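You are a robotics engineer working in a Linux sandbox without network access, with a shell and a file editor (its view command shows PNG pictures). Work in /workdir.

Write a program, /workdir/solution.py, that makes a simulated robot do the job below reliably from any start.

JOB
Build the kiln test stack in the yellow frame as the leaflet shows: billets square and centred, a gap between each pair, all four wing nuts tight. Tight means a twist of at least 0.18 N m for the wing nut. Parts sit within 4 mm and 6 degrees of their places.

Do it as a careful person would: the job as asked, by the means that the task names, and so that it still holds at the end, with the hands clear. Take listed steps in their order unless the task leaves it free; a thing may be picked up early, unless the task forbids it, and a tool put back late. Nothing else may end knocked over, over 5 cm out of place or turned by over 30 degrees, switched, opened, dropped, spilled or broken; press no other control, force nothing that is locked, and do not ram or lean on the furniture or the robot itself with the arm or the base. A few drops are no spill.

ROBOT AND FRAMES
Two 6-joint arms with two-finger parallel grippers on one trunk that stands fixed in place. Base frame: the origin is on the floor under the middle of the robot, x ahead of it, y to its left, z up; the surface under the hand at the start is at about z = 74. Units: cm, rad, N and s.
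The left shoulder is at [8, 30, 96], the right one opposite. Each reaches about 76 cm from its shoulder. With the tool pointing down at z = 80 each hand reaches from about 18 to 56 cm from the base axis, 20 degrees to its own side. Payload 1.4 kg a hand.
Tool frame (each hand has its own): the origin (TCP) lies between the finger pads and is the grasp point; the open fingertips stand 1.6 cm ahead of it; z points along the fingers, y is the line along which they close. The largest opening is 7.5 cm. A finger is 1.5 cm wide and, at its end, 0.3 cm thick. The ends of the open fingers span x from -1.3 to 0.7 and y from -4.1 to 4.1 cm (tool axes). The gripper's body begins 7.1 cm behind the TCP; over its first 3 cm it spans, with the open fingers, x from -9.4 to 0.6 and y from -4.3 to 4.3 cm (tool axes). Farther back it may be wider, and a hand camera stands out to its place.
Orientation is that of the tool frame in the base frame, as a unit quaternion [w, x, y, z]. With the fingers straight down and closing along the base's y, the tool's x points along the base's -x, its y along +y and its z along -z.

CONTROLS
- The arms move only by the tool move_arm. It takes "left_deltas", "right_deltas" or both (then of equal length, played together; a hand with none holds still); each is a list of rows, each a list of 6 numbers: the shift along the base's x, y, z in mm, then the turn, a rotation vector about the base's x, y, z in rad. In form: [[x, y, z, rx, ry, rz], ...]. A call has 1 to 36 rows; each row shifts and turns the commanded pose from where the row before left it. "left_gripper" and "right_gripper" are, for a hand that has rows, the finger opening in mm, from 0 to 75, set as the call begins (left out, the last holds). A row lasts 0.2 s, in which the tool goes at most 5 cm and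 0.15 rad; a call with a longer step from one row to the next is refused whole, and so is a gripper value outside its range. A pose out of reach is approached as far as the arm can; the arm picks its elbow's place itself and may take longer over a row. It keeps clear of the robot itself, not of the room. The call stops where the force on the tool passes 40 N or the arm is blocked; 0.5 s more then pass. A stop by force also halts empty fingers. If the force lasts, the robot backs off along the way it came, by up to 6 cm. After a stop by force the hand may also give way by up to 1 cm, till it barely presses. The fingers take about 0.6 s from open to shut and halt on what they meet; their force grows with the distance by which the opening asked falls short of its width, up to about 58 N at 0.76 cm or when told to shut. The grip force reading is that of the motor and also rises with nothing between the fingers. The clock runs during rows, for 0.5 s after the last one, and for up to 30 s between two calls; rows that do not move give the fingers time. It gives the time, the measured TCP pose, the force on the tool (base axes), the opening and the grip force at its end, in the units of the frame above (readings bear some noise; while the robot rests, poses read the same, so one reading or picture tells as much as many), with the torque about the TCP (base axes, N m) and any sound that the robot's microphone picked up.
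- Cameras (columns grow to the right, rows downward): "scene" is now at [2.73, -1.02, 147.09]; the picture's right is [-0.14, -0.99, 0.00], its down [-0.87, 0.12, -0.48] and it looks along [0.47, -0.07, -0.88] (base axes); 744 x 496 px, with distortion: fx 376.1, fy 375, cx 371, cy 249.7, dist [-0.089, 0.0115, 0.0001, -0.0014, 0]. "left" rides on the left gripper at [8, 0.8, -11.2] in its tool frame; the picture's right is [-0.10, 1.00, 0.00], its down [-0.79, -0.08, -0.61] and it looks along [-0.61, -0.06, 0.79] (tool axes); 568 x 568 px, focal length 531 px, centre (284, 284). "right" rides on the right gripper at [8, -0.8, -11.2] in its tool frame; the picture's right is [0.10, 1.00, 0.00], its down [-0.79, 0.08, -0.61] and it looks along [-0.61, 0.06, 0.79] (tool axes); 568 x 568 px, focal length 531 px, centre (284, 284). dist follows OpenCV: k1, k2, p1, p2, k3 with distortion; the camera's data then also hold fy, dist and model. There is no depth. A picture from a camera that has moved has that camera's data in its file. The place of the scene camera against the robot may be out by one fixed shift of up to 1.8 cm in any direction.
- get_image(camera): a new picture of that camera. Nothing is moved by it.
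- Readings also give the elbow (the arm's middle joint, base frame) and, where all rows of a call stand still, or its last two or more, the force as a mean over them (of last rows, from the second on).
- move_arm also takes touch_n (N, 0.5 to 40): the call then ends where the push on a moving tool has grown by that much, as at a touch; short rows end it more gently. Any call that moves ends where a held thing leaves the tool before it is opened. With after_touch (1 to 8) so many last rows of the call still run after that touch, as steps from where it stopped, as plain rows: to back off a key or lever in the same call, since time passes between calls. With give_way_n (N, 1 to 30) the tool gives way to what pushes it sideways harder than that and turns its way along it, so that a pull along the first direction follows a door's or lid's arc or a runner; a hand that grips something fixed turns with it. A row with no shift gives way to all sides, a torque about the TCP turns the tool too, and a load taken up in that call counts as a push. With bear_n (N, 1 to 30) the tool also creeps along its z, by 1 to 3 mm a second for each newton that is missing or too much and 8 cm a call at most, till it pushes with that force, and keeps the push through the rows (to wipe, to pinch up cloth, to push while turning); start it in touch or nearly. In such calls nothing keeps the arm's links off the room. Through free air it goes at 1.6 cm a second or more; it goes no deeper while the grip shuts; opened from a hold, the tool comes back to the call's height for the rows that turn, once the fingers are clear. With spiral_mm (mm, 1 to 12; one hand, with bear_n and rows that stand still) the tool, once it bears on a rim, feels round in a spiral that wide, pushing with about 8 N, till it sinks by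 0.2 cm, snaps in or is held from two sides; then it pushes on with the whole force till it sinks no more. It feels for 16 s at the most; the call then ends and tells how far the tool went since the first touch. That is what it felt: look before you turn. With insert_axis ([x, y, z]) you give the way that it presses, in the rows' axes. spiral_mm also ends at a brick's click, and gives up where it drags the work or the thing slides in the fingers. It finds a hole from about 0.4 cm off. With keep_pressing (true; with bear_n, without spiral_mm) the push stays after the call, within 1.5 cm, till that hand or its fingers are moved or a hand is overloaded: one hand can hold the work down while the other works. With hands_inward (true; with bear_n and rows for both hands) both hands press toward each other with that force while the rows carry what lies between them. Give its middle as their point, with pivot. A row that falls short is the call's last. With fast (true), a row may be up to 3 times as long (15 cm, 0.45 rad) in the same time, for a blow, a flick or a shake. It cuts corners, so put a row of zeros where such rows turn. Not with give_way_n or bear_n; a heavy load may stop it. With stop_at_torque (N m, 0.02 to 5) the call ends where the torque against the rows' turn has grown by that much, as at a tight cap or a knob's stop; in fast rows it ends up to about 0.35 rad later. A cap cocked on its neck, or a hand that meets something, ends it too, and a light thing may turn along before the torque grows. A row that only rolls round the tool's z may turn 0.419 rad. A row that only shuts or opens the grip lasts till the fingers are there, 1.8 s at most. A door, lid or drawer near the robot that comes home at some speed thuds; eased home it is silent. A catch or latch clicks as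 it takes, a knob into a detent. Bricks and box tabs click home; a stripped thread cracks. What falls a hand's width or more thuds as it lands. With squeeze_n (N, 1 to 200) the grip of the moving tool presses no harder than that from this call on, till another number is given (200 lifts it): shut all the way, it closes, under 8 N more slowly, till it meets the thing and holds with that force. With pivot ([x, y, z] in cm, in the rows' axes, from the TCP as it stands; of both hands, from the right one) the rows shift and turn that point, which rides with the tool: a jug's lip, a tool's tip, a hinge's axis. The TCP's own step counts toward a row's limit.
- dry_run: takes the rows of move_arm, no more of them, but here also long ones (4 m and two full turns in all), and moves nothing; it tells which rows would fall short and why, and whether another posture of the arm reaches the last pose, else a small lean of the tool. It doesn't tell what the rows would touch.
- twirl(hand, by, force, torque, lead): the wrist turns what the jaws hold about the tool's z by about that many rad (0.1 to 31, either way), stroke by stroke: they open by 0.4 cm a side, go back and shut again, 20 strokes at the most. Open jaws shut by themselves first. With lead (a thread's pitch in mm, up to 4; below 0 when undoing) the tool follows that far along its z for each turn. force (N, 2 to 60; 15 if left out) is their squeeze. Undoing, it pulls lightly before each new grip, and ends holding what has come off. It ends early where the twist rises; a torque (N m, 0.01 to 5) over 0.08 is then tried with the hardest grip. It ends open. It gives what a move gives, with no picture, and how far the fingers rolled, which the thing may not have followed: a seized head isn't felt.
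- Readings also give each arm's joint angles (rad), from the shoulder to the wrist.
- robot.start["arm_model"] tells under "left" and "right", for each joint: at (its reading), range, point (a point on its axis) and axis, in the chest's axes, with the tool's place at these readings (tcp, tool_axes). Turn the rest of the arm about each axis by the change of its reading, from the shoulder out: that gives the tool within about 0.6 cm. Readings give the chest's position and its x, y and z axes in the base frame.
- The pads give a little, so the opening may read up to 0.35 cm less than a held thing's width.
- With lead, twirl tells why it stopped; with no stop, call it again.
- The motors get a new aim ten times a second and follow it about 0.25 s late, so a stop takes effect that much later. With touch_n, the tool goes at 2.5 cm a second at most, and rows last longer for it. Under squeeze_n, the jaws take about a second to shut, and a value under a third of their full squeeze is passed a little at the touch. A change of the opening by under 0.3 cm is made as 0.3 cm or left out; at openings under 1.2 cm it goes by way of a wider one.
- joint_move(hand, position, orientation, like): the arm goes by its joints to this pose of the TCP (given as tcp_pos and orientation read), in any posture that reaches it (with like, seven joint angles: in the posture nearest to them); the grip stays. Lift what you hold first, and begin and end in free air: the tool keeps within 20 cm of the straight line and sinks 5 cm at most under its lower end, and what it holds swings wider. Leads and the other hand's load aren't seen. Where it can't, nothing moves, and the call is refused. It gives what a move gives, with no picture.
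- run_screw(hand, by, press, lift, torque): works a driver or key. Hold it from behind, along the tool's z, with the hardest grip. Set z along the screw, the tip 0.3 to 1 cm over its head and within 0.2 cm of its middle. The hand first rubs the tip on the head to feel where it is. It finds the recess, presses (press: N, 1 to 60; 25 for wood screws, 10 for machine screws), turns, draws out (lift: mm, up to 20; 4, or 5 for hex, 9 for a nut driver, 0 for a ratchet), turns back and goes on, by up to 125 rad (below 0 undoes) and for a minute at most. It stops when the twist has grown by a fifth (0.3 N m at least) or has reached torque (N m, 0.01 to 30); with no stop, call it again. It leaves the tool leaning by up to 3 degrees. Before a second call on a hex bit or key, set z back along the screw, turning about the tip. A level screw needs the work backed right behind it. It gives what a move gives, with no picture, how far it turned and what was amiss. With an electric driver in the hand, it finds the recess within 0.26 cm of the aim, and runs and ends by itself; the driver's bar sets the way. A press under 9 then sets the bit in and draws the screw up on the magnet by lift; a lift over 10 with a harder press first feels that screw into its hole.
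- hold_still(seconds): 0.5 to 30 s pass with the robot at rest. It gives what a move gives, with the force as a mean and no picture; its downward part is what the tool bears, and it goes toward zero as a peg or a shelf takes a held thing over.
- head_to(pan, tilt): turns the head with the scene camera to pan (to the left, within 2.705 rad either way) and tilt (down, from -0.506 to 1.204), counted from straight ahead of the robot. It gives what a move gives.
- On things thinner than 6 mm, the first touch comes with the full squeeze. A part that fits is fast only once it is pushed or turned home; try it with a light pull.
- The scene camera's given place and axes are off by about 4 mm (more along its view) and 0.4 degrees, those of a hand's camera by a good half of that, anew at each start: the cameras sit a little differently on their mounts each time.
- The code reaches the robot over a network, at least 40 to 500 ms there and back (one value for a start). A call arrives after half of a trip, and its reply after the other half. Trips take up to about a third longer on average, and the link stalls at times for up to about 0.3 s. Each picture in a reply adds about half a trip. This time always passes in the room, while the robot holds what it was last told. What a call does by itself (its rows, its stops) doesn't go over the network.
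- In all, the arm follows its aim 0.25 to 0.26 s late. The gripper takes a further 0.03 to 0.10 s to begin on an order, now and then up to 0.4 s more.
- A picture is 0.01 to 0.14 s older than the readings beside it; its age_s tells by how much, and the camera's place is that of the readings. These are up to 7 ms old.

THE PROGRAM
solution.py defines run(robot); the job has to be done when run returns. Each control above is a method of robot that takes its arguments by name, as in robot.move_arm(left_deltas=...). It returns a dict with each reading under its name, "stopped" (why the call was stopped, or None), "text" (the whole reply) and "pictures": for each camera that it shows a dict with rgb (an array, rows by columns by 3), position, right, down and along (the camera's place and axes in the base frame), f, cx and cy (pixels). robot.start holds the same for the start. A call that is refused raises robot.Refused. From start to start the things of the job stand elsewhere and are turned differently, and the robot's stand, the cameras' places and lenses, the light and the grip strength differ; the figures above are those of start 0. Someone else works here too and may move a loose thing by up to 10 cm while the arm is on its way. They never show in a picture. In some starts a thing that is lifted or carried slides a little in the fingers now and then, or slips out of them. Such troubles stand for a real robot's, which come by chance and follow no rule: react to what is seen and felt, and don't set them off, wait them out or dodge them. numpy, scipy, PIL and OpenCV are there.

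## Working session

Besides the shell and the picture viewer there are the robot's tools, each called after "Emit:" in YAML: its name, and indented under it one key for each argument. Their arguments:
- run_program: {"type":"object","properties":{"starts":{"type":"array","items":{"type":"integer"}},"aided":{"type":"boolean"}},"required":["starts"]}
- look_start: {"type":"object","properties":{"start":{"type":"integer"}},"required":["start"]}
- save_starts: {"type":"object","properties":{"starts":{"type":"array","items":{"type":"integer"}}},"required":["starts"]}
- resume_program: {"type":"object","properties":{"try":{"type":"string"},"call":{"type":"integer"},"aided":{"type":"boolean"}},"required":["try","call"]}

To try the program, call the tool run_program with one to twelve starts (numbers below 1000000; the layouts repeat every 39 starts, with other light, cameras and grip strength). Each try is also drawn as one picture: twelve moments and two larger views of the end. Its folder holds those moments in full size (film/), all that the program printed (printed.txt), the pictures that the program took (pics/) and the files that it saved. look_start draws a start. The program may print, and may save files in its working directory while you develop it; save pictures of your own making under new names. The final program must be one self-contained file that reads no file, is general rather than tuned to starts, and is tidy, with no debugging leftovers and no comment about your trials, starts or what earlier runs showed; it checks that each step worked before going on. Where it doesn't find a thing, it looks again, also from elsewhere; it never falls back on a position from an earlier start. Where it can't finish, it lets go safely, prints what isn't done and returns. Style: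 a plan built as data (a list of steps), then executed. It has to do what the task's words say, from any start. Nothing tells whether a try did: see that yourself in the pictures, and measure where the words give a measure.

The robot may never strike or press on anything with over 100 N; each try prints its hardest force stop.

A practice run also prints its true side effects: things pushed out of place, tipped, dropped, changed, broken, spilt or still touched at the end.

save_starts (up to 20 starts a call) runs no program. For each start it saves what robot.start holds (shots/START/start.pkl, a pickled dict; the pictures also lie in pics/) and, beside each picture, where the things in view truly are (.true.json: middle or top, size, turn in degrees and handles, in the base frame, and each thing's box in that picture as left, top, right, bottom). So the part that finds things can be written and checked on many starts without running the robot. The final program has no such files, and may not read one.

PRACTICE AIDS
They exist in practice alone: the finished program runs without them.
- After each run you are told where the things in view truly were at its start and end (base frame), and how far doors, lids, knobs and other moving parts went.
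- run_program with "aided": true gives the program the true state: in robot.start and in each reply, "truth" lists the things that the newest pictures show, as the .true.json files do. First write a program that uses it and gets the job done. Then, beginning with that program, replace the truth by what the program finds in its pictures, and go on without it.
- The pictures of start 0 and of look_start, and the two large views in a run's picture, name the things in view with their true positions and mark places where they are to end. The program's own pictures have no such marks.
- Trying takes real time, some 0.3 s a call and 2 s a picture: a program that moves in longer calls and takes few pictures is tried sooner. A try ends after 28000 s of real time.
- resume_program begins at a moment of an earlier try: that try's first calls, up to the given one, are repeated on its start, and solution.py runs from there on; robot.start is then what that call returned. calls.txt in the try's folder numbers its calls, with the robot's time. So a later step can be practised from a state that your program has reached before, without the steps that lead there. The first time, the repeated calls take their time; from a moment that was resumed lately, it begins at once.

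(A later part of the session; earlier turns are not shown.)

```bash
cd /workdir; sed -n 608,1130p dev/final_out.py
```

```text
# ---------------------------------------------------------------- finding things by colour

def between(value, low, high, soft=0.05):
    return np.clip(np.minimum(value - low, high - value) / (2 * soft) + 0.5, 0, 1)


def materials(view):
    """For each material a picture of how much each pixel looks like it, from 0 to 1."""
    if view.materials:
        return view.materials
    tone = np.log(cv2.GaussianBlur(view.rgb, (0, 0), 0.9) + 4)
    light, red, blue = tone[..., 1], tone[..., 0] - tone[..., 1], tone[..., 2] - tone[..., 1]
    green = -(red + blue) / 2
    mat = (green > 0.08) & (red < 0.05) & (blue < 0.05) & (view.hidden == 0)
    usual = np.median(green[mat]) if mat.sum() > 2000 else 0.2
    share = cv2.GaussianBlur(mat.astype(np.float32), (0, 0), 20)
    level = np.median(light[mat]) if mat.sum() > 2000 else np.median(light) - 0.3
    light = light - (cv2.GaussianBlur(light * mat, (0, 0), 20) + 0.02 * level) / (share + 0.02)
    view.materials = {
        "table": between(green, 0.5 * usual, 5, 0.03) * between(red, -2, 0.1),
        "yellow": between(red, 0.1, 0.7) * between(blue, -5, -0.68),
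        "wood": between(red, 0.1, 0.72) * between(blue, -0.62, -0.08) * between(light, 0.0, 5, 0.1),
        "red": between(red - 0.5 * np.abs(blue), 0.6, 5),
        "green": between(green, usual + 0.1, 5) * between(red, -3, 0.05),
        "blue": between(red, -3, 0.1) * between(blue, 0.28, 5),
        "sticker": between(red, -0.03, 0.29) * between(blue, -0.2, 0.09) * between(light, 0.35, 5, 0.15),
        "paper": between(red, -0.11, 0.3) * between(tone[..., 1] - level, -0.3, 5, 0.15),
        "bar": between(red, -0.13, 0.32) * between(blue, -0.05, 0.45) * between(light, -5, -0.1, 0.15),
    }
    return view.materials


def patterns(kind):
    """Patches (material, weight, x, y, length, width) that make up a thing's top face."""
    if kind == "frame":
        length, width = 2 * PLATE[0], 2 * PLATE[1]
        return [("yellow", 1.0, 0, 0, length, width)] + [
            ("yellow", -0.25, x, y, dx, dy) for s in (-1, 1)
            for x, y, dx, dy in ((s * (length / 2 + 1.5), 0, 2, width), (0, s * (width / 2 + 1.5), length, 2))]
    if kind == "leaflet":
        return [("paper", 0.5, 1, 0, 2, 42), ("paper", 0.5, 5, 0, 10, 46), ("paper", -0.8, -1.5, 0, 2, 42)]
    if kind in ("sticker", "bar"):
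        length, width = STRIP
        return [(kind, 1.0, 0, 0, length, width - 0.4)] + [
            patch for s in (-1, 1) for patch in ((kind, -0.4, 0, s * (width / 2 + 1.8), length, 1.0),
                                                 (kind, -0.1, s * (length / 2 + 1.0), 0, 1.5, width))]
    length, width = BILLET
    return [("wood", 0.5, 0, 0, length - 2, width - 0.4)] + [
        (kind, 0.35, s * (length / 2 - PAINT / 2), 0, PAINT, width - 0.6) for s in (-1, 1)]


def candidates(view, kind, top, area, count, yaws, cell=0.25, known=()):
    """Likely places (score, x, y, yaw) of a thing whose top face lies level at height top.

    area is (x, y, radius). The picture is warped to a plan view for each yaw and the
    thing's patches are summed over it."""
    looks = materials(view)
    size = 2 * int((area[2] + 14) / cell) + 1
    line = (np.arange(size) - size // 2) * cell
    gx, gy = np.meshgrid(line, line)
    ground = np.dstack([gx + area[0], gy + area[1], np.full_like(gx, top)])
    pixels, seen = view.project(ground), view.shows(ground, 0)
    parts = patterns(kind)
    free = view.covered_by(known) == 0
    plans = {name: np.where(seen, interpolate((looks[name] * free).astype(np.float32), pixels), np.float32(0.3))
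             for name in {part[0] for part in parts}}
    best, best_yaw = np.full((size, size), -1, np.float32), np.zeros((size, size))
    for yaw in yaws:
        warp = cv2.getRotationMatrix2D((size // 2, size // 2), np.degrees(yaw), 1)
        turned = {name: cv2.warpAffine(plan, warp, (size, size)) for name, plan in plans.items()}
        score = np.zeros((size, size), np.float32)
        for name, weight, x, y, length, width in parts:
            mean = cv2.blur(turned[name], (int(length / cell) | 1, int(width / cell) | 1))
            score += weight * np.roll(mean, (-round(y / cell), -round(x / cell)), (0, 1))
        score = cv2.warpAffine(score, warp, (size, size), flags=cv2.WARP_INVERSE_MAP | cv2.INTER_LINEAR)
        best_yaw[score > best] = yaw
        best = np.maximum(best, score)
    best[np.hypot(gx, gy) > area[2]] = -1
    found = []
    for _ in range(count):
        at = np.unravel_index(best.argmax(), best.shape)
        x, y, yaw = gx[at], gy[at], best_yaw[at]
        found.append((float(best[at]), x + area[0], y + area[1], yaw))
        along, across = (gx - x) * np.cos(yaw) + (gy - y) * np.sin(yaw), (gy - y) * np.cos(yaw) - (gx - x) * np.sin(yaw)
        best[(np.abs(along) < 14) & (np.abs(across) < (2.2 if kind in ("sticker", "bar") else 4.5))] = -1
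    return found


def has_other_paint(view, part):
    """Whether the ends of a billet show the colour of another kind."""
    if part.kind not in PAINTS:
        return False
    length, width, height = part.shape.boxes[0, 1]
    ends = carry(part.T, [(end * (length - PAINT / 2), y, height) for end in (-1, 1) for y in np.linspace(-0.8, 0.8, 9) * width])
    pixels = view.project(ends)[view.shows(ends)]
    shown = {kind: look_up(materials(view)[kind], pixels).sum() for kind in PAINTS}
    return max(shown.values()) > 2 * shown[part.kind] + 3


def slide_to_hole(view, part):
    """Slides a strip along itself till its nearer hole lies on the dark spot that shows there. Tells whether it had to."""
    if not is_strip(part) or is_on_edge(part):
        return False
    shifts = np.arange(-2.4, 2.41, 0.03)
    hole = (np.sign(carry(inverse(part.T), view.T[:3, 3])[0]) * ROD_X, 0, HEIGHT[part.kind] / 2)
    rings = carry(part.T, hole + shifts[:, None, None] * X + np.multiply.outer((0.8, 1.28), HOLE_RADIUS * circle(24))[:, None])
    inside, outside = (interpolate(view.smooth, view.project(ring)).mean(2) + 0.1 * view.floor for ring in rings)
    darkness = np.clip(np.log(outside / inside) / 0.35, -1, 1) * view.shows(rings, 1).all(0)
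    scores = np.convolve(darkness.mean(1), np.ones(5) / 5, "same")
    shift = shifts[scores.argmax()]
    found = scores.max() > 0.13 + 0.12 * abs(shift) and abs(shift) > 0.1
    if found:
        part.T = shifted(part.T, shift * part.T[:3, 0])
    return found


def overlaps(thing, others):
    middles = carry(thing.T, part_spheres(thing)[:, :3])
    return any(other.distance(middles).min() < 0.2 for other in others if other.kind != "leaflet")


YAWS = np.arange(0, np.pi, np.pi / 60)


def flat_guesses(view, kind, count, known, area):
    """Parts of a kind that may lie flat on the table, by colour and then by edges: (merit, support, part)."""
    guesses = []
    for score, x, y, yaw in candidates(view, kind, TABLE + HEIGHT[kind], area, count, YAWS, 1 / 3, known):
        if score > (0.35 if kind in ("sticker", "bar") else 0.55):
            part = Thing(kind, flat(x, y, TABLE + HEIGHT[kind] / 2, yaw))
            support, points = Fit([view], [part], {part: sliding(part, 1.0, 0.4, 0.04)}, known, spacing=3).best(3, 0.85).support()
            if points > 30 and score + support > 1.28:
                guesses.append((support + 0.5 * score, support, part))
    return guesses


def tumbling(part, eye, size):
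    """Covariance of a part that may lie anyhow, its distance from the eye being least sure."""
    depth = moving(2.5 * unit(part.T[:3, 3] - eye))
    return size ** 2 * (sliding(part, 1.0, 0.5, 0.06) + depth + spinning(part, 0.24, 0) + spinning(part, 0.13, 1))


def is_borne(part, things, slack, tilt=np.pi / 2):
    """Whether a part rests on some of the things, or on the table with no more than this tilt."""
    spheres, level = part_spheres(part), np.abs(part.T[2, 1:3]).max() > np.cos(tilt)
    gap = clearance(carry(part.T, spheres[:, :3]), spheres[:, 3], [thing for thing in things if thing.kind != "leaflet"], level)
    return lowest_of(part.T, corners_of(part)) > TABLE - slack and gap < slack


def fallen_guesses(view, kind, count, known, area):
    """Like flat_guesses, for a part that may lie on its edge, aslant or on other things."""
    guesses, eye = [], view.T[:3, 3]
    paper = [thing for thing in known if thing.kind == "leaflet"]
    taken = [view.project(thing.T[:3, 3]) for thing in known if thing.kind == kind]
    for top in TABLE + HEIGHT[kind] + np.array([1, 5, 10]):
        places = candidates(view, kind, top, area, count, YAWS, 1 / 3, paper)
        for (score, x, y, yaw), shape in itertools.product(places, (SHAPES[kind], ON_EDGE[kind])):
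            part = Thing(kind, flat(x, y, top - shape.boxes[0, 1, 2], yaw), shape)
            if score > 0.25 and all(norm(view.project(part.T[:3, 3]) - pixel) > 6 for pixel in taken):
                support, points = Fit([view], [part], {part: tumbling(part, eye, 1)}, known, spacing=3).best(5, 0.92).support()
                part.fallen = True
                if points > 60 and score + support > 1.2 and is_borne(part, known, 0.04 * norm(part.T[:3, 3] - eye)):
                    guesses.append((support + 0.5 * score - 0.04, support, part))
    return guesses


def likeness(view, kind, known):
    """How much each pixel looks like a part of a kind, from -1 to 1. What known things cover tells less."""
    looks = materials(view)
    own = looks[kind] if kind in ("sticker", "bar") else np.maximum(looks[kind], looks["wood"])
    own = np.where(view.covered_by([thing for thing in known if thing.kind != "frame"]) > 0, own - 0.7, 2 * own - 1)
    return cv2.GaussianBlur(own.astype(np.float32), (0, 0), 1.0)


def skin(half):
    """Points spread over the faces of a box, and for each the normal times its share of the area."""
    lines = [(np.arange(count) + 0.5) / count * 2 - 1 for count in (16, 4, 3)]
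    points, normals = [], []
    for axis, side in itertools.product(range(3), (-1, 1)):
        face = list(itertools.product(*lines[:axis], [side], *lines[axis + 1:]))
        points += face
        normals += [side * np.eye(3)[axis] * half.prod() / half[axis] / len(face)] * len(face)
    return np.array(points) * half, np.array(normals)


def cover_colours(part, views, known):
    """Moves a part till its silhouettes cover as much of its colours, and as little else, as they can."""
    random, maps = np.random.default_rng(0), [likeness(view, part.kind, known) for view in views]
    body, normals = skin(part.shape.boxes[0, 1])
    mean, doubt = np.zeros(6), tumbling(part, views[0].T[:3, 3], 1.4)
    for _ in range(16):
        twists = random.multivariate_normal(mean, doubt, 300)
        turns = (Rotation.from_rotvec(twists[:, 3:]).as_matrix() @ part.T[:3, :3]).swapaxes(1, 2)
        points = body @ turns + (part.T[:3, 3] + twists[:, :3])[:, None]
        scores = -20 * np.maximum(TABLE - points[..., 2].min(1), 0)
        for view, own in zip(views, maps):
            rays, distance = points - view.T[:3, 3], norm(part.T[:3, 3] - view.T[:3, 3])
            areas = np.abs((normals @ turns * rays).sum(2)) / np.linalg.norm(rays, axis=2) ** 3 * distance ** 2
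            scores += (areas * view.shows(points) * look_up(own, view.project(points))).sum(1)
        best = twists[np.argsort(-scores)[:30]]
        mean, doubt = best.mean(0), 0.3 * doubt + np.cov(best.T)
    part.T = nudged(part.T, mean)


def locate(part, views, known):
    """Fits a part that may lie anyhow to several views at once. Gives the support and the part as found."""
    results, cameras = [], [view.T for view in views]
    for shape, roll in [(SHAPES[part.kind], roll) for roll in (0, 0.45, -0.45)] + [(ON_EDGE[part.kind], 0)]:
        guess = Thing(part.kind, flat(*part.T[:3, 3], yaw_of(part.T)) @ pose(R=turn(X * roll)), shape)
        cover_colours(guess, views, known)
        doubt = spread(0.4, 0.035) + sliding(guess, 0.8, 0, 0) + spinning(guess, 0.1, 0)
        fit = Fit(views, [guess], {guess: doubt, **{view: spread(0.08, 0.001) for view in views}}, known, spacing=4).best(7, 0.9)
        for view, T in zip(views, cameras):
            view.T = T
        results.append((fit.support()[0] * is_borne(guess, known, 0.7, 0.35), guess))
    support, guess = max(results, key=lambda result: result[0])
    quarters = round(tip_of(guess.T) / (np.pi / 2))
    on_edge = is_on_edge(guess) != bool(quarters % 2)
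    found = Thing(part.kind, guess.T @ pose(R=turn(-X * quarters * np.pi / 2)), ON_EDGE[part.kind] if on_edge else None)
    found.fallen = on_edge or np.abs(carry(found.T, corners_of(found))[::2, 2] - TABLE).max() > 0.45
    if not found.fallen:
        found.T = flat(*found.T[:2, 3], TABLE + HEIGHT[part.kind] / 2, yaw_of(found.T))
    return support, found


class TablePlan:
    """The table top as the scene camera shows it, on a grid."""

    CELL = 0.25

    def __init__(self, view, known, table=None):
        self.view = view
        gx, gy = np.meshgrid(np.arange(12, 95, self.CELL), np.arange(-95, 95, self.CELL), indexing="ij")
        self.ground = np.dstack([gx, gy, np.full_like(gx, TABLE)])
        covered = widened(view.covered_by(known), 2) | widened(view.hidden, 3)
        pixels = view.project(self.ground)
        self.colours = interpolate(view.smooth, pixels)
        self.seen = view.shows(self.ground, 0) & (look_up(covered, pixels) == 0)
        self.low, self.high = self.extent(pixels, table)

    def extent(self, pixels, table):
        """The corners of the green top, as far as the robot's platform doesn't hide it.

        With those from an earlier view, a mat on a nearby table is left out."""
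        green = self.seen & (interpolate(materials(self.view)["table"].astype(np.float32), pixels) > 0.5)
        green = cv2.morphologyEx(green.astype(np.uint8), cv2.MORPH_OPEN, np.ones((9, 9), np.uint8))
        _, labels, stats, _ = cv2.connectedComponentsWithStats(green)
        pieces = 1 + np.flatnonzero(stats[1:, cv2.CC_STAT_AREA] * self.CELL ** 2 > 60)
        points = self.ground[np.isin(labels, pieces)][:, :2]
        if table:
            points = np.vstack([points[np.abs(points[:, 1] - (table.low[1] + table.high[1]) / 2) < 72], table.low, table.high])
        showing = green[:, np.abs(self.ground[0, :, 1]) < PLATFORM[1][1]].mean(1) > 0.15
        front = table.low[0] if table else self.ground[showing.argmax(), 0, 0] - 1.0
        return np.maximum(points.min(0), (min(front, 21), -np.inf)), points.max(0)

    def on_table(self, points, margin=0.0):
        return ((points[..., :2] > self.low + margin) & (points[..., :2] < self.high - margin)).all(-1)

    def mean(self, values, where, size):
        window = (int(size / self.CELL) | 1,) * 2
        share = cv2.blur(where.astype(np.float32), window)
        return cv2.blur((values * where).astype(np.float32), window) / np.maximum(share, 1e-3)

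    def spots(self):
        """Small spots that stand out from the table around them: (score, place), the best first."""
        seen = self.seen & self.on_table(self.ground, 1.0)
        tone = np.log(self.colours + 6)
        change = np.zeros_like(tone)
        plain = seen
        for _ in range(2):
            change = tone - np.dstack([self.mean(tone[..., i], plain, 7) for i in range(3)])
            plain = seen & (np.abs(change).max(2) < 0.2)
        bright = np.maximum(change[..., 0], 2 * (change[..., 0] - change[..., 1]))
        odd = np.clip(bright / 0.4 - 0.4, 0, 1) + 0.3 * np.clip(-change[..., 1] / 0.3 - 0.5, 0, 1)
        odd *= seen & (self.mean(plain, seen, 7) > 0.3)
        inner, outer = (self.mean(odd, np.ones_like(seen), size) * size ** 2 for size in (4, 9))
        score = inner - 0.6 * (outer - inner)
        found = []
        while len(found) < 8 and score.max() > 0.4:
            at = np.unravel_index(score.argmax(), score.shape)
            near = np.linalg.norm(self.ground - self.ground[at], axis=2)
            middle = np.average(self.ground[near < 3], 0, odd[near < 3])
            found.append((float(score[at]), self.view.on_level(self.view.project(middle), TABLE + 1.0)[0]))
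            score[near < 3.5] = 0
        return found


def find_leaflet(view, frame):
    """The leaflet, which leans back from its foot behind the frame."""
    x, y, _ = frame.T[:3, 3]
    score, x, y, yaw = candidates(view, "leaflet", TABLE, (x + 26, y, 18), 1, np.linspace(-0.15, 0.15, 13), cell=0.5)[0]
    supports = {}
    for aside in np.arange(-12, 12.1, 2):
        T = flat(x, y, TABLE, yaw) @ pose(aside * Y, turn(Y * 0.42))
        sheet = Thing("leaflet", T, Shape(boxes=[((0, -21, 0), (0.1, 21, 30.5))]))
        fit = Fit([view], [sheet], {sheet: spread((0.5, 1.2, 0), (0, 0.02, 0.03))}, [frame], spacing=3)
        supports[sheet] = fit.best(2, 0.85).support()[0]
    T = max(supports, key=supports.get).T
    return Thing("leaflet", T, Shape(boxes=[((-0.3, -21.5, 0), (2, 21.5, 31.5))])) if score > 0.2 else None


# ---------------------------------------------------------------- the arms

JOINTS = [0, 1, 3, 4, 5, 6]
FRICTION = np.array([4, 11, 7, 5.5, 6.5, 5]) * 1e-3   # how far each moving joint trails its aim
STIFFNESS = np.array([80, 80, 80, 10, 10, 10])         # N m per rad
JERK = 0.0015                                          # how far off its aim a moved joint sticks
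JOINT_SETS = np.array(list(itertools.product((0, 1), repeat=6)))[1:]
PARKED = np.array([-1.5, 0.08, 1.75, 1.32, 1.57, 0.0])
TIP = np.array([0.1, 0.0, 1.5])                        # middle of the fingers' ends, tool frame
SIGHT = np.array([-0.42, 0.0, 0.9])                    # where the hand's camera sees past the fingers
STRAIGHT_ELBOW = 0.5                                   # no plan stretches the arm farther
BALL = unit(np.array(list(itertools.product((-1.0, 0.0, 1.0), repeat=3))))

# What calibration finds out about an arm, with the spread expected beforehand.
ERRORS = {"offset": [0.035] * 6, "sag": [0.015] * 4, "play": [0.001],
          "base": [1.0, 1.0, 0.4, 0.01, 0.01, 0.012], "mount": [0.2, 0.15, 0.22, 0.004, 0.004, 0.004]}
ERROR_AT = dict(zip(ERRORS, np.split(np.arange(23), np.cumsum([len(v) for v in ERRORS.values()])[:-1])))
PLAY = 0.0027


@functools.lru_cache(64)
def hand_spheres(opening, sign):
    """Spheres (x, y, z, radius) that cover the hand and its camera, in the tool frame."""
    spheres = []
    finger = ((1.35, -0.35, 0.15), (0.7, -0.9, 0.2), (0.0, -1.5, 0.27), (-1.0, -2.4, 0.38), (-2.0, -3.3, 0.5),
              (-3.2, -5.0, 0.7), (-4.6, -8.7, 0.9), (-6.2, -8.4, 1.15))
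    for side, (z, front, radius) in itertools.product((-1, 1), finger):
        back = 0.7 - radius
        for x in np.linspace(front, back, int((back - front) / (0.6 + 1.2 * radius)) + 2):
            spheres.append((x, side * (opening / 2 + radius + 0.03 * (1.5 - z)), z, radius))
    spheres += [(x, y, -7.9, 1.2) for x in np.linspace(-8.5, -0.4, 5) for y in np.linspace(-3.6, 3.6, 5)]
    spheres += [(-4.8, 0, z, 3.2) for z in (-10.5, -13.5, -16.5)] + [(-8.5, 0, -10, 2.0), (-8.5, 0, -16.5, 3.6)]
    spheres += [(x, sign * (0.2 + 0.07 * x), -12.3, 0.8) for x in np.arange(-1.0, 7.5, 1.1)]
    housing = pose((8.85, sign * 0.85, -12.3), turn(-Y * 0.66))
    spheres += [(*carry(housing, corner), 1.1) for corner in itertools.product((-0.6, 0.6), repeat=3)]
    return np.array(spheres)


def hand_outlines(opening, sign):
    """Corner points of the convex pieces of the hand that its own camera sees."""
    pieces = [[(0.65, 0, 1.5), (0.65, 0.27, 1.5), (-0.47, 0, 1.5), (-1.73, 0, 0.05), (0.65, 0.72, -0.95)],
              [(-1.73, 0, 0.05), (0.65, 0.72, -0.95), (-3.94, 0.15, -2.42), (-7, 0.25, -4), (0.8, 2.3, -5.9),
               (0.9, 2.35, -6.6), (0.7, 2.35, -8), (0.7, 0.4, -8), (-7, 0.3, -8)]]
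    outlines = [(np.array(piece) + Y * opening / 2) * (1, side, 1) for piece in pieces for side in (-1, 1)]
    rack = [(x, sign * (opening / 2 - y), z) for x in (-1, 0.8) for y in (-2.3, 3.7) for z in (-6.35, -8)]
    rail = [(x, y, z) for x in (-1, 0.8) for y in (-4.6, 4.6) for z in (-7.35, -9)]
    return outlines + [np.array(rack), np.array(rail)]


class Arm:
    """One arm: its kinematics, what is known of their errors, and its moves."""

    def __init__(self, robot, side):
        self.robot, self.side, self.sign = robot, side, 1 if side == "left" else -1
        start = robot.start
        model = start["arm_model"][side]
        chest = pose(start["chest position"], Rotation.from_matrix(np.array(start["chest axes"]).T).as_matrix())
        self.zero = np.array(model["at"])[JOINTS]
        self.limits = np.array(model["range"])[JOINTS] + (0.05, -0.05)
        self.limits[2, 0] = STRAIGHT_ELBOW - 0.2
        self.points = carry(chest, np.array(model["point"])[JOINTS])
        self.axes = unit(np.array(model["axis"])[JOINTS] @ chest[:3, :3].T)
        self.home = chest @ pose(model["tcp"], Rotation.from_matrix(np.array(model["tool_axes"]).T).as_matrix())
        self.screws = np.zeros((6, 4, 4))
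        for screw, axis, point in zip(self.screws, self.axes, self.points):
            screw[:3, :3], screw[:3, 3] = cross_matrix(axis), np.cross(point, axis)
        self.reset_calibration()
        self.slack, self.play = np.zeros(6), 0.0
        self.held = self.grip = self.span = self.taken_at = None
        self.local = pose()
        self.q = None
        self.read(start)
        self.mount = inverse(self.nominal(self.q)) @ View(start["pictures"][side]).T

    # ---- kinematics

    def links(self, Q):
        angle = (np.asarray(Q) - self.zero)[..., None, None]
        steps = np.eye(4) + np.sin(angle) * self.screws + (1 - np.cos(angle)) * (self.screws @ self.screws)
        for i in range(1, 6):
            steps[..., i, :, :] = steps[..., i - 1, :, :] @ steps[..., i, :, :]
        return steps

    def nominal(self, Q):
        return self.links(Q)[..., 5, :, :] @ self.home

    def skeleton(self, Q):
        """The tool pose, and a point and the axis of each joint."""
        links = self.links(Q)
        points = np.einsum("...ijk,ik->...ij", links[..., :3, :3], self.points) + links[..., :3, 3]
        return links[..., 5, :, :] @ self.home, points, np.einsum("...ijk,ik->...ij", links[..., :3, :3], self.axes)

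    def jacobian(self, Q):
        T, points, axes = self.skeleton(Q)
        return np.concatenate([np.cross(axes, T[..., None, :3, 3] - points), axes], -1).swapaxes(-1, -2)

    def tool(self, Q=None, errors=None):
        """The true tool pose at these motor angles, by the calibration."""
        Q = self.q if Q is None else Q
        errors = self.errors if errors is None else errors
        T, points, axes = self.skeleton(Q)
        weight = T[..., :3, :] @ (-4.4, 0, -11, 1)
        load = (np.cross(weight[..., None, :] - points, -Z) * axes).sum(-1) / 30
        sag = np.r_[0, errors[ERROR_AT["sag"]], 0] * load
        play = np.r_[self.play * (PLAY + errors[ERROR_AT["play"]]), np.zeros(5)]
        about = pose(self.points[0])
        base = nudged(about, errors[ERROR_AT["base"]]) @ inverse(about)
        return self.local @ base @ self.nominal(Q + errors[ERROR_AT["offset"]] + sag - play)

    def camera(self, q=None, errors=None):
        errors = self.errors if errors is None else errors
        return self.tool(q, errors) @ nudged(self.mount, errors[ERROR_AT["mount"]])

    def solve(self, targets, seed=None):
        """Motor angles for true tool poses, and which of them are within reach."""
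        targets = np.asarray(targets)
        wanted = targets.reshape(-1, 4, 4)
        if seed is None:
            wrist = wanted[:, :3, :] @ (-4.4, 0, -17, 1) - self.points[0]
            bearing = np.arctan2(wrist[:, 1], wrist[:, 0])
            heading = np.arctan2(-wanted[:, 0, 1], wanted[:, 1, 1])
            Q = np.tile([0, 0.5, 1.4, 1.1, np.pi / 2, 0], (len(wanted), 1))
            Q[:, 0] = -self.sign * bearing
            Q[:, 5] = np.clip(self.sign * wrapped(heading - bearing), -2, 2)
        else:
            Q = np.broadcast_to(seed, (len(wanted), 6)).copy()
        scale = np.array([1, 1, 1, 20, 20, 20])
        miss, busy = np.zeros(len(Q)), np.arange(len(Q))
        for _ in range(25):
            T = self.tool(Q[busy])
            turns = Rotation.from_matrix(wanted[busy, :3, :3] @ T[:, :3, :3].swapaxes(1, 2)).as_rotvec()
            error = np.c_[wanted[busy, :3, 3] - T[:, :3, 3], turns] * scale
            miss[busy] = np.linalg.norm(error, axis=1)
            going = miss[busy] > 0.002
            busy, error = busy[going], error[going]
            if not len(busy):
                break
            J = self.jacobian(Q[busy]) * scale[:, None]
            step = np.linalg.solve(J.swapaxes(1, 2) @ J + 0.3 * np.eye(6), J.swapaxes(1, 2) @ error[..., None])[..., 0]
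            step /= np.maximum(np.abs(step).max(1, keepdims=True) / 0.4, 1)
            Q[busy] = np.clip(Q[busy] + step, *self.limits.T)
        return Q.reshape(*targets.shape[:-2], 6), (miss < 0.03).reshape(targets.shape[:-2])

    def spheres(self, Q, local, true=True):
        """Middles and radii of spheres given in the tool frame, and of some that cover the forearm."""
        T, points, _ = self.skeleton(Q)
        T = self.tool(Q) if true else T
        hand = local[:, :3] @ T[..., :3, :3].swapaxes(-1, -2) + T[..., None, :3, 3]
        share = np.linspace(0, 1, 6)[:, None]
        forearm = points[..., 2:3, :] * (1 - share) + points[..., 3:4, :] * share
        return np.concatenate([hand, forearm], -2), np.r_[local[:, 3], np.full(6, 4.5)]

    # ---- calibration

    def reset_calibration(self):
        self.errors, self.surprise = np.zeros(23), 0.0
        self.doubt = np.diag(np.concatenate(list(ERRORS.values())) ** 2)

    def camera_jacobian(self, q=None):
        here = self.camera(q)
        return np.array([twist_between(here, self.camera(q, self.errors + 1e-4 * d)) for d in np.eye(23)]).T / 1e-4

    def learn(self, jacobian, prior, twist, covariance):
        """Kalman update from a fit that turned a prior into this twist and covariance."""
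        gain = self.doubt @ jacobian.T @ np.linalg.inv(prior)
        self.errors = self.errors + gain @ twist
        self.doubt = self.doubt - gain @ (prior - covariance) @ gain.T

    def look(self):
        view = View(self.robot.get_image(camera=self.side)["pictures"][self.side])
        self.local = pose()
        view.T = self.camera()
        self.mask(view)
        return view

    def fit(self, view, things, free, screens, needed=0.65, thorough=False):
        """Fits the camera and the free things to a view, and learns from it if it fits well."""
        before = [(node, node.T) for node in (view, *free)]
        jacobian = self.camera_jacobian()
        prior = jacobian @ self.doubt @ jacobian.T + spread(0.04, 0.0012)
        fit = Fit([view], things, {view: prior, **free}, screens).best(*(14, 0.9) if thorough else (3, 0.8), *free)
        support, points = fit.support(*free)
        twist = twist_between(before[0][1], view.T)
        surprise = twist @ np.linalg.solve(prior, twist)
        if support < needed or points < 25 or surprise > 80:
            for node, T in before:
                node.T = T
            return False
        self.local, self.surprise = pose(), surprise
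        self.learn(jacobian, prior * max(1, surprise / 15), twist, fit.covariance[:6, :6])
        self.local = view.T @ inverse(self.camera())
        return True

    def mask(self, view):
        view.hidden[:] = 0
        for corners in hand_outlines(self.opening, self.sign):
            view.paint(view.hidden, carry(self.tool(), corners))
        view.hidden = widened(view.hidden, 3)
        view.edge_maps.clear()

    def hide_in(self, view):
        """Marks what this arm hides from the scene camera."""
        middles, radii = self.spheres(self.q, hand_spheres(self.opening, self.sign))
        points = self.skeleton(self.q)[1]
        links = [(a + (b - a) * share, 4.2) for a, b in zip(points, points[1:5]) for share in np.linspace(0, 1, 9)]
        for middle, radius in [*zip(middles[:-6], radii + 0.5), *links]:
            view.paint(view.hidden, middle + radius * BALL)

    def find_fingertips(self, view):
        """Learns how the camera sits on the hand from where it shows the fingertips."""
        at = ERROR_AT["mount"]
        view.hidden[:] = 0
        view.edge_maps.clear()
        view.T = before = nudged(self.mount, self.errors[at])
        prior = self.doubt[np.ix_(at, at)] + spread(0.03, 0.001)
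        fit = Fit([view], [Thing("fingers", pose(), Fingertips(self.opening))], {view: prior}).search(3).refine()
        found = fit.support()[0] > 0.8
        if found:
            self.learn(np.eye(23)[at], prior, twist_between(before, view.T), fit.covariance)
        view.T = self.camera()
        self.mask(view)
        return found
```

```bash
cd /workdir; sed -n 1131,1620p dev/final_out.py
```

```text
    # ---- moving

    def read(self, reply):
        """Takes the joint angles from a reply, sharpened by its finer tool position."""
        w, x, y, z = reply[self.side + "_orientation"]
        tool = pose(reply[self.side + "_tcp_pos"], Rotation.from_quat([x, y, z, w]).as_matrix())
        q = np.array(reply[self.side + "_joint angles"])[JOINTS]
        scale = np.array([1 / 0.008] * 3 + [1 / 0.0007] * 3)
        rows = np.vstack([self.jacobian(q) * scale[:, None], np.eye(6) / 0.0005])
        q = q + np.linalg.lstsq(rows, np.r_[twist_between(self.nominal(q), tool) * scale, np.zeros(6)], rcond=None)[0]
        if self.q is not None:
            self.play = float(np.clip(self.play + (q[0] - self.q[0]) / PLAY, -1, 1))
        self.q, self.reply = q, reply
        self.opening = reply[self.side + "_width"]
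        self.force, self.torque = np.array(reply[self.side + "_force"]), np.array(reply[self.side + "_ft_torque"])
        if self.held:
            self.held.T = self.tool() @ self.grip

    def send(self, aims, opening=None, **options):
        """Plays motor aims as rows of the commanded tool pose. Tells whether all of them ran."""
        poses = self.nominal(np.vstack([self.q + self.slack, aims]))
        rows = []
        for a, b in zip(poses, poses[1:]):
            twist = twist_between(a, b)
            parts = int(max(norm(twist[:3]) / 4.8, norm(twist[3:]) / 0.145)) + 1
            rows += [(twist * (10, 10, 10, 1, 1, 1) / parts).tolist()] * parts
        if opening is not None:
            options[self.side + "_gripper"] = float(np.clip(10 * opening, 0, 75))
        for i in range(0, len(rows), 36):
            reply = self.robot.move_arm(**{self.side + "_deltas": rows[i:i + 36]}, **options)
            self.read(reply)
            if self.held:
                check(self.opening > self.span - 0.7, "the %s slipped out of the fingers" % self.held.kind)
            if reply["stopped"] or "out of reach" in reply["text"]:
                return False
        return True

    def follow(self, path, touching=False, wait=0, **options):
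        """Follows motor angles, each joint's aim leading by what friction holds it back.

        In touch with something, the lead that the push takes is kept in mind too."""
        path = np.atleast_2d(path)
        start, slack, aims = self.q, self.slack, []
        way, since = np.zeros(6), start.copy()
        for q in path:
            moving = np.abs(q - since) > 0.0008
            way = np.where(moving, np.sign(q - since), way)
            if not aims and len(path) > 1:
                first = np.sign(path[:4][-1] - start) * (np.abs(path[:4][-1] - start) > 0.002)
                aims.append(start + np.where(first != 0, 0.8 * first * FRICTION, slack))
            since = np.where(moving, q, since)
            aims.append(q + np.where(way != 0, way * FRICTION, slack))
        done = self.send([start + slack] * wait + aims, **options)
        lead = aims[-1] - self.q
        if not done:
            line = np.vstack([np.linspace(a, b, 10) for a, b in zip([start + slack] + aims, aims)])
            apart = np.linalg.norm((self.nominal(line) - self.nominal(self.q))[:, :3, 3], axis=1)
            self.slack = (line[apart.argmin()] - self.q) * ("row's line" in self.reply["text"])
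        elif touching:
            self.slack = lead
        else:
            followed = (way != 0) & (np.abs(self.q - start) > 0.0015)
            lead = np.clip(lead, -1.4 * FRICTION, 1.4 * FRICTION)
            self.slack = np.where(followed, (lead + way * FRICTION) / 2, np.clip(lead, -FRICTION, FRICTION))
        return done

    def glide(self, corners, speed=4.0, **options):
        """Goes through motor angles in straight joint moves, easing out and in."""
        corners = np.vstack([self.q, corners])
        self.local = pose()
        path = []
        for a, b in zip(corners, corners[1:]):
            T = self.nominal(a + (b - a) * np.linspace(0, 1, 5)[:, None])
            twists = np.array([twist_between(u, v) for u, v in zip(T, T[1:])])
            length = max(np.linalg.norm(twists[:, :3], axis=1).sum(), 30 * np.linalg.norm(twists[:, 3:], axis=1).sum())
            path.append(a + (b - a) * eased(length, speed)[:, None])
        return self.follow(np.vstack(path), **options)

    def line(self, target, speed=1.5, **options):
        """Moves the tool straight to a true pose, as far as that is within reach."""
        here = self.tool()
        twist = twist_between(here, target)
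        shares = eased(max(norm(twist[:3]), 25 * norm(twist[3:])), speed)
        path, reached = self.solve([nudged(here, twist * share) for share in shares], self.q)
        path = path[np.logical_and.accumulate(reached)]
        return bool(len(path)) and self.follow(path, **options) and bool(reached.all())

    def settle(self, target, within=0.08, points=(TIP,), depth=1.0, tries=6):
        """Creeps till some points of the tool are where the target pose has them.

        The joints move in small jerks, so only those that are worth it are moved."""
        weights = np.array([1, 1, depth])
        for attempt in range(tries + 1):
            here, J = self.tool(), self.jacobian(self.q)
            offsets = (carry(target, points) - carry(here, points)) * weights
            tilt = twist_between(here, target)[3:]
            miss = max(np.linalg.norm(offsets, axis=1).max(), 3 * norm(tilt))
            if miss < within or attempt == tries or norm(self.force) > 18:
                break
            levers = carry(here, points) - here[:3, 3]
            rows = np.vstack([((J[:3].T + np.cross(J[3:].T, lever)) * weights).T for lever in levers] + [3 * J[3:]])
            error = np.r_[offsets.ravel(), 3 * tilt]
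            steps = [np.linalg.lstsq(np.vstack([rows * chosen, np.eye(6)]), np.r_[error, np.zeros(6)], rcond=None)[0]
                     for chosen in JOINT_SETS]
            costs = [norm(error - rows @ step) ** 2 + norm(rows * chosen * JERK) ** 2 for step, chosen in zip(steps, JOINT_SETS)]
            self.follow(self.q + steps[int(np.argmin(costs))])
        return miss

    def set_fingers(self, opening, squeeze=200):
        self.send([self.q + self.slack], opening, squeeze_n=squeeze)

    def relax(self):
        """Stops pushing on what the hand touches."""
        self.send([self.q])
        self.slack = np.zeros(6)

    def feel_in(self, way):
        """Bears on a rim and feels round till the held thing sinks along the way."""
        way = self.nominal(self.q)[:3, :3] @ self.tool()[:3, :3].T @ way
        self.send([self.q + self.slack] * 2, bear_n=8, spiral_mm=3, insert_axis=way.tolist())
        self.slack = -self.jacobian(self.q).T @ np.r_[self.force / 100, self.torque] / STIFFNESS

    def is_parked(self):
        return np.abs(self.q - PARKED).max() < 0.1

    def hold(self, thing):
        self.held, self.grip, self.span = thing, inverse(self.tool()) @ thing.T, self.opening


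def eased(length, speed):
    """Shares of a way, row by row, that start and end slowly."""
    count = int(1.5 * length / speed) + (3 if length > 0.5 else 1)
    share = np.arange(1, count + 1) / count
    return share * share * (3 - 2 * share)


# ---------------------------------------------------------------- keeping clear

PLATFORM = (-9, -44, 80), (14.2, 44, 89.6)
# The robot's platform, mast and shoulders, with the distance that its controller keeps from them.
BODY = Thing("body", pose(), Shape(boxes=[((-11, -45.5, 76), (16.05, 45.5, 89.6)), ((-9, -8, 80), (7, 8, 160))]
                                   + [block(9.4, 4.2, 89, 104, 8, side * 30) for side in (-1, 1)]))


def part_spheres(thing):
    """Spheres that fill a part, in its own frame."""
    if thing.kind == "nut":
        return np.array([(0, 0, 0.7, 0.9), (-1.4, 0, 1.5, 0.7), (1.4, 0, 1.5, 0.7)])
    half = thing.shape.boxes[0, 1]
    radius = half.min()
    across = np.linspace(-1, 1, 3 if half[1:].max() > 2 else 2)[:, None] * (half[1:] - radius)
    return np.array([(x, y, z, radius) for x in np.linspace(-1, 1, 15) * (half[0] - 0.7 * radius) for y, z in across])


def clearance(middles, radii, things, table=True):
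    """The least gap between each set of spheres and the things."""
    gap = (middles[..., 2] - radii - TABLE).min(-1) if table else np.full(middles.shape[:-2], 10.0)
    low, high = middles.reshape(-1, 3).min(0) - 8, middles.reshape(-1, 3).max(0) + 8
    for thing in things:
        solids = thing.shape.solids
        corners = carry(thing.T, list(itertools.product(*zip(solids[:, 0].min(0), solids[:, 1].max(0)))))
        if (corners.max(0) > low).all() and (corners.min(0) < high).all():
            reach = radii[:, None] + 3
            near = ((middles > corners.min(0) - reach) & (middles < corners.max(0) + reach)).all(-1)
            gaps = np.full(near.shape, 3.0)
            gaps[near] = thing.distance(middles[near]) - np.broadcast_to(radii, near.shape)[near]
            gap = np.minimum(gap, gaps.min(-1))
    return np.minimum(gap, 3.0)


def arm_clearance(arm, Q, things, opening=None, load=None, table=True):
    """The least gap of the arm at each posture; load is a part and its pose in the tool."""
    local = hand_spheres(arm.opening if opening is None else opening, arm.sign)
    if load:
        spheres = part_spheres(load[0])
        local = np.vstack([local, np.c_[carry(load[1], spheres[:, :3]), spheres[:, 3]]])
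    true, read = arm.spheres(Q, local), arm.spheres(Q, local, true=False)
    body_gap = np.minimum(clearance(*read, [BODY], table=False), clearance(*true, [BODY], table=False) + 0.9)
    return np.minimum(clearance(*true, things, table), np.maximum(body_gap, 4 * body_gap - 1.2))


def route(arm, goal, things, margin=1.8, opening=None):
    """Postures through which the arm gets to the goal clear of all things, or None."""
    load = (arm.held, arm.grip) if arm.held else None

    def gaps(Q):
        return arm_clearance(arm, Q, things, opening, load)

    ends = np.array([arm.q, goal])
    end_gaps, end_places = gaps(ends), arm.tool(ends)[:, :3, 3]

    def free(a, b):
        Q = a + (b - a) * np.linspace(0, 1, int(np.abs(b - a).max() / 0.03) + 3)[:, None]
        travel = np.linalg.norm(arm.tool(Q)[:, None, :3, 3] - end_places, axis=2)
        needed = np.minimum(margin, (end_gaps - 0.15 + margin / 12 * travel).min(1))
        return all((gaps(Q[i::3]) >= needed[i::3]).all() for i in (1, 2, 0))

    if free(*ends):
        return [goal]
    random = np.random.default_rng(0)
    share = random.uniform(-0.1, 1.1, (500, 1))
    stops = ends[0] + (ends[1] - ends[0]) * np.clip(share + random.normal(0, 0.15, (500, 6)), 0, 1)
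    detours = random.normal((0, -0.6, 0, -0.5, 0, 0), (0.6, 0.7, 0.8, 0.7, 0.3, 0.6), (500, 6))
    stops += detours * random.uniform(0.1, 0.7, (500, 1))
    lifted, reached = arm.solve([raised(T, up) for T in arm.tool(ends) for up in (3, 6, 10, 14)], np.repeat(ends, 4, 0))
    stops = np.clip(np.vstack([stops, lifted[reached]]), *arm.limits.T)
    T = arm.tool(stops)
    stops = stops[(stops[:, 2] > STRAIGHT_ELBOW) & (T[:, 2, 2] < -0.45) & (T[:, 2, 3] < 108) & (gaps(stops) > margin)]

    def length(a, b):
        return np.linalg.norm((a - b) * (1, 1, 0.8, 0.6, 0.5, 0.4), axis=-1)

    stops = stops[np.argsort(length(stops, ends[0]) + length(stops, ends[1]))][:150]
    leaving, arriving = [], []
    for stop in stops:
        leaves, arrives = free(ends[0], stop), free(stop, goal)
        if leaves and arrives:
            return [stop, goal]
        pairs = [(stop, other) for other in arriving[:4] if leaves] + [(other, stop) for other in leaving[:4] if arrives]
        for a, b in pairs:
            if free(a, b):
                return [a, b, goal]
        if leaves or arrives:
            (leaving if leaves else arriving).append(stop)
    return None


# ---------------------------------------------------------------- the room

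COUNTS = {"red": 2, "green": 2, "blue": 2, "sticker": 4, "bar": 2, "nut": 4}


class Room:
    """What is known of the things, kept up to date from the cameras. The frame is the datum."""

    def __init__(self, robot):
        self.robot = robot
        self.arms = [Arm(robot, side) for side in ("left", "right")]
        self.frame = self.leaflet = self.table = None
        self.parts = []
        self.blanks = []        # spots that were tried in vain
        self.last_seen = []     # where the part that was missed last had been
        self.top_billets = None     # the kind and places of the pair that was trued up last
        self.setbacks = 0       # failed attempts at the present step
        self.random = np.random.default_rng(0)
        self.scene_error = np.zeros(6)
        self.head, self.turned = robot.start["head pan, tilt"], 0.0

    def things(self, *but):
        known = [self.frame, self.leaflet, *self.parts]
        return [thing for thing in known if thing and thing not in but]

    def landmarks(self):
        """What a hand's camera goes by: the frame, and the clamp bars once they hide it."""
        return [self.frame] + [part for part in self.parts if part.kind == "bar" and part.placed]

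    def loose(self, kind):
        return [part for part in self.parts if part.kind == kind and not part.placed]

    def placed_at(self, kind, goal):
        near = [part for part in self.parts if part.kind == kind and part.placed and norm(part.T[:3, 3] - goal[:3, 3]) < 2.5]
        return near[0] if near else None

    def missing(self, kind):
        return max(0, COUNTS[kind] - sum(part.kind == kind for part in self.parts))

    def forget(self, part):
        self.parts.remove(part)
        self.last_seen = [part.T[:3, 3]]

    def dismiss(self, part):
        self.forget(part)
        self.blanks.append(part.T[:3, 3])

    def variety(self, count=None):
        """Chance costs that grow with the setbacks, so that a step is tried in other ways."""
        return self.random.uniform(0, 0.8 * min(self.setbacks, 5), count)

    # ---- moving among the things

    def go(self, arm, goal, opening=None):
        """Takes an arm to a posture by a free way, with the other one parked."""
        for other in self.arms:
            if other is not arm:
                self.park(other)
        self.travel(arm, goal, opening)

    def travel(self, arm, goal, opening=None):
        widest = max(arm.opening, opening or 0)
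        for margin in (1.8, 0.9, 0.4):
            way = route(arm, goal, self.things(arm.held), margin, widest)
            if way:
                return check(arm.glide(way, opening=opening), "the arm was stopped on its way")
        raise Trouble("no free way for the arm")

    def park(self, arm):
        if not arm.is_parked():
            self.travel(arm, PARKED)

    # ---- the scene camera

    def scene(self, turned=0.0):
        """A view from the head with the arms out of the way, its pose put right by the frame."""
        for arm in self.arms:
            self.park(arm)
        if turned != self.turned:
            self.robot.head_to(pan=self.head[0] + turned, tilt=self.head[1])
            self.turned = turned
        view = View(self.robot.get_image(camera="scene")["pictures"]["scene"])
        given = view.T
        view.T = nudged(given, self.scene_error)
        for arm in self.arms:
            arm.hide_in(view)
        view.paint(view.hidden, np.array(list(itertools.product(*np.linspace(*PLATFORM, 9).T[:2], [PLATFORM[1][2]]))))
        if self.frame:
            frame, free = self.frame, {view: spread(0.3, 0.004)}
        else:
            _, x, y, yaw = candidates(view, "frame", TABLE + 1, (42, 0, 40), 1, np.arange(-0.8, 0.81, 0.1))[0]
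            frame = Thing("frame", flat(x, y, TABLE, yaw))
            free = {frame: sliding(frame, 1.5, 1.5, 0.08), view: spread((0, 0, 0.8), 0.007)}
        fit = Fit([view], [frame], free, self.parts, spacing=3).search().refine()
        if fit.support()[0] > 0.5:
            self.frame, self.scene_error = frame, twist_between(given, view.T)
        else:
            view.T = nudged(given, self.scene_error)
        return view

    def in_sight(self, view, part, share=0.7):
        points = carry(part.T, part_spheres(part)[:, :3])
        shown = view.shows(points, 8)
        for thing in self.things(part):
            shown &= ~thing.covers(view.T[:3, 3], points, 0.3)
        return shown.mean() > share

    def is_kept(self, view, part):
        """Whether a part stays known as it is: it is on the stack, or hidden, or shows where it was."""
        if not (part.fallen or lies_low(part.T)) or not self.in_sight(view, part):
            return True
        if part.fallen or part.kind == "nut" or self.in_sight(view, part, 0.99):
            return False
        fit = Fit([view], [part], {part: sliding(part, 0.5, 0.4, 0.03)}, self.things(), spacing=3).search().refine()
        return fit.support()[0] > 0.75

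    def survey(self):
        """Finds the parts on the table anew, turning the head where some don't show. Gives the views."""
        views, known = [], [hub_of(nut) for nut in self.loose("nut")]

        def nuts():
            spots = [spot for view in views for spot in TablePlan(view, self.things(), self.table).spots()]
            return self.nuts_at([(score * (1 + 2 * any(norm(at - old) < 1.5 for old in known)), at) for score, at in spots])

        for turned in (0, 0.45, -0.45):
            view = self.scene(turned)
            if not turned:
                self.parts = [part for part in self.parts if self.is_kept(view, part)]
            if self.frame:
                views.append(view)
                self.leaflet = self.leaflet or find_leaflet(view, self.frame)
                self.table = self.table or TablePlan(view, self.things())
                self.search(view, [flat_guesses], self.frame.T[:3, 3] + 10 * X, 70, 0.6)
                if sum(map(self.missing, COUNTS)) == len(nuts()):
                    break
        check(views, "the frame isn't in sight")
        for view in views if self.setbacks else ():
            self.search(view, [fallen_guesses], (self.last_seen + [self.frame.T[:3, 3]])[0], 35, 0.62)
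        self.parts += nuts()
        return views

    def search(self, view, guessers, place, radius, needed):
        """Adds the missing long parts that a view shows around a place with the needed support, and gives them."""
        before = self.parts
        guesses = [guess for kind in COUNTS if kind != "nut" and self.missing(kind) for guesser in guessers
                   for guess in guesser(view, kind, 7 if radius > 10 else 2, self.things(), (*place[:2], radius))]
        for _, support, part in sorted(guesses, key=lambda guess: -guess[0]):
            margin = np.array([-1, 1.2]) if support > 0.78 else 2       # a dark gap beside the table looks like a bar
            on_table = self.table.on_table(carry(part.T, [(-9, 0, 0), (0, 0, 0), (9, 0, 0)]), margin).sum() >= 2
            vague = [nut for nut in self.parts if nut.shape is NUT_ANY_WAY]
            plausible = support > needed and on_table and self.missing(part.kind) and not has_other_paint(view, part)
            if plausible and not overlaps(part, self.things(*vague)):
                self.parts = [other for other in self.parts if not (other in vague and overlaps(part, [other]))] + [part]
        return [part for part in self.parts if part not in before]

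    def nuts_at(self, spots):
        nuts = []
        spots = [(score * 0.35 ** sum(norm((place - blank)[:2]) < 2.5 for blank in self.blanks), place) for score, place in spots]
        for score, place in sorted(spots, key=lambda spot: -spot[0]):
            apart = all(thing.distance(place) > 0.6 for thing in self.things() + nuts)
            near = min(norm((place - arm.points[0])[:2]) for arm in self.arms) < 66
            if score > 1.3 * 0.75 ** self.setbacks and apart and near and len(nuts) < self.missing("nut"):
                nuts.append(Thing("nut", flat(*place[:2], TABLE), NUT_ANY_WAY))
        return nuts

    def oversee(self, parts):
        """Measures from the head where parts lie on the stack. Tells whether they all show."""
        view, found = self.scene(), True
        for part in parts:
            before = part.T
            fit = Fit([view], [part], {part: sliding(part, 0.5, 0.3, 0.02)}, self.things(), spacing=2).search().refine()
            if fit.support()[0] < 0.5:
                part.T, found = before, False
        return found

    # ---- the hand cameras

    def calibrate(self, arm, count=6):
        """Looks at the frame from the postures that tell most about the arm's errors, till enough views agree."""
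        random = np.random.default_rng(1)
        tools = []
        for yaw, pitch, roll, z, dx, dy in random.uniform((-0.6, -0.2, -0.3, 97, -4, -4), (1.9, 0.55, 0.3, 101, 4, 4), (300, 6)):
            R = turn(-Z * arm.sign * yaw) @ turn(-Y * pitch) @ turn(X * roll) @ DOWN
            eye, sight = R @ arm.mount[:3, 3], R @ SIGHT
            aim = self.frame.T[:3, 3] + (dx, dy, 4)
            tools.append(pose(aim + sight * (z + eye[2] - aim[2]) / sight[2] - eye, R))
        Q, reached = arm.solve(tools)
        free = (arm_clearance(arm, Q, self.things()) > 2.9) & (arm.tool(Q)[:, 0, 3] > 20)
        Q = Q[reached & free & (Q[:, 2] > STRAIGHT_ELBOW)][:40]
        jacobians = [arm.camera_jacobian(q) for q in Q]
        good = 0
        for _ in range(3 * count):
            gains = [np.linalg.slogdet(J @ arm.doubt @ J.T + spread(0.08, 0.003))[1] for J in jacobians]
            best = int(np.argmax(gains - 0.8 * np.linalg.norm(Q - arm.q, axis=1) - 9 * (np.abs(Q - arm.q).max(1) < 0.1)))
            self.go(arm, Q[best], (4.0, 7.5, 1.5)[good % 3])
            view = arm.look()
            if good < 3:
                arm.find_fingertips(view)
            good += arm.fit(view, [self.frame], {}, self.parts, 0.7, good < 3)
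            if arm.surprise > 20:
                arm.reset_calibration()
                good = 0
            if good == count:
                return
        raise Trouble("the %s hand's camera doesn't make out the frame" % arm.side)

    def look(self, arm):
        """A view from the hand, its pose put right by the frame where that shows."""
        view = arm.look()
        if sum(len(Edges(view, thing, self.things()).points) for thing in self.landmarks()) > 80:
            arm.fit(view, self.landmarks(), {}, self.parts)
        if arm.held:
            arm.held.T = arm.tool() @ arm.grip
        return view

    def find_again(self, arm, part, needed=0.65):
        """Measures a part that rests on a level support. Tells whether it is about where it was."""
        view = self.look(arm)
        if part.kind == "nut":
            doubt = sliding(part, 0.3, 0.3, 0.1) + rocking(part)
        elif part.fallen:
            doubt = tumbling(part, view.T[:3, 3], 0.25)
        else:
            doubt = sliding(part, 0.8, 0.5, 0.04) + spread((0, 0, 0.6), 0.01) * (is_strip(part) and not lies_low(part.T))
        found = arm.fit(view, [part], {part: doubt}, self.things(), needed) and not has_other_paint(view, part)
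        return found

    def confirm(self, arm, part):
        if not self.find_again(arm, part):
            self.dismiss(part)
            raise Trouble("the %s isn't where it was" % part.kind)

    def see_held(self, arm):
        """Measures how the held part sits in the fingers, unless they hide it."""
        if is_pinch(arm.held, inverse(arm.grip)):
            return
        view, part = self.look(arm), arm.held
        expected, results = part.T, []
        closing = arm.tool()[:3, 1]
        ahead = unit(np.cross(closing, Z))
        axes = np.kron(np.eye(2), np.array([ahead, closing, np.cross(ahead, closing)]).T)
        skew = spinning(part, 0.12) * (part.kind == "nut")
        for along, up, angle, starts, handicap in ((0.18, 0.18, 0.04, 1, 0), (0.25, 0.6, 0.2, 6, 0.03), (2.0, 0.3, 0.1, 6, 0.17)):
            part.T = expected
            prior = axes @ spread((along, 0.06, up), (0.02, angle, 0.015)) @ axes.T + skew
            fit = Fit([view], [part], {part: prior}, self.things(), spacing=6).best(starts, 0.8)
            if slide_to_hole(view, part):
                fit = Fit([view], [part], {part: prior}, self.things(), spacing=6).best(1, 0.8)
            results.append((fit.support()[0] - handicap, fit.support()[0], part.T))
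            if results[-1][0] > 0.75:
                break
        _, support, seen = max(results, key=lambda result: result[0])
        part.T = seen if support > 0.58 else expected
        check(support > 0.58, "the %s doesn't show in the fingers" % part.kind)
        arm.hold(part)


# ---------------------------------------------------------------- billets, stickers and bars

HOVER = 4.5
HALF_TURN = flat(0, 0, 0, np.pi)
# How far a part may seem to be off its place. The higher a billet lies, the less sure that measure is.
```

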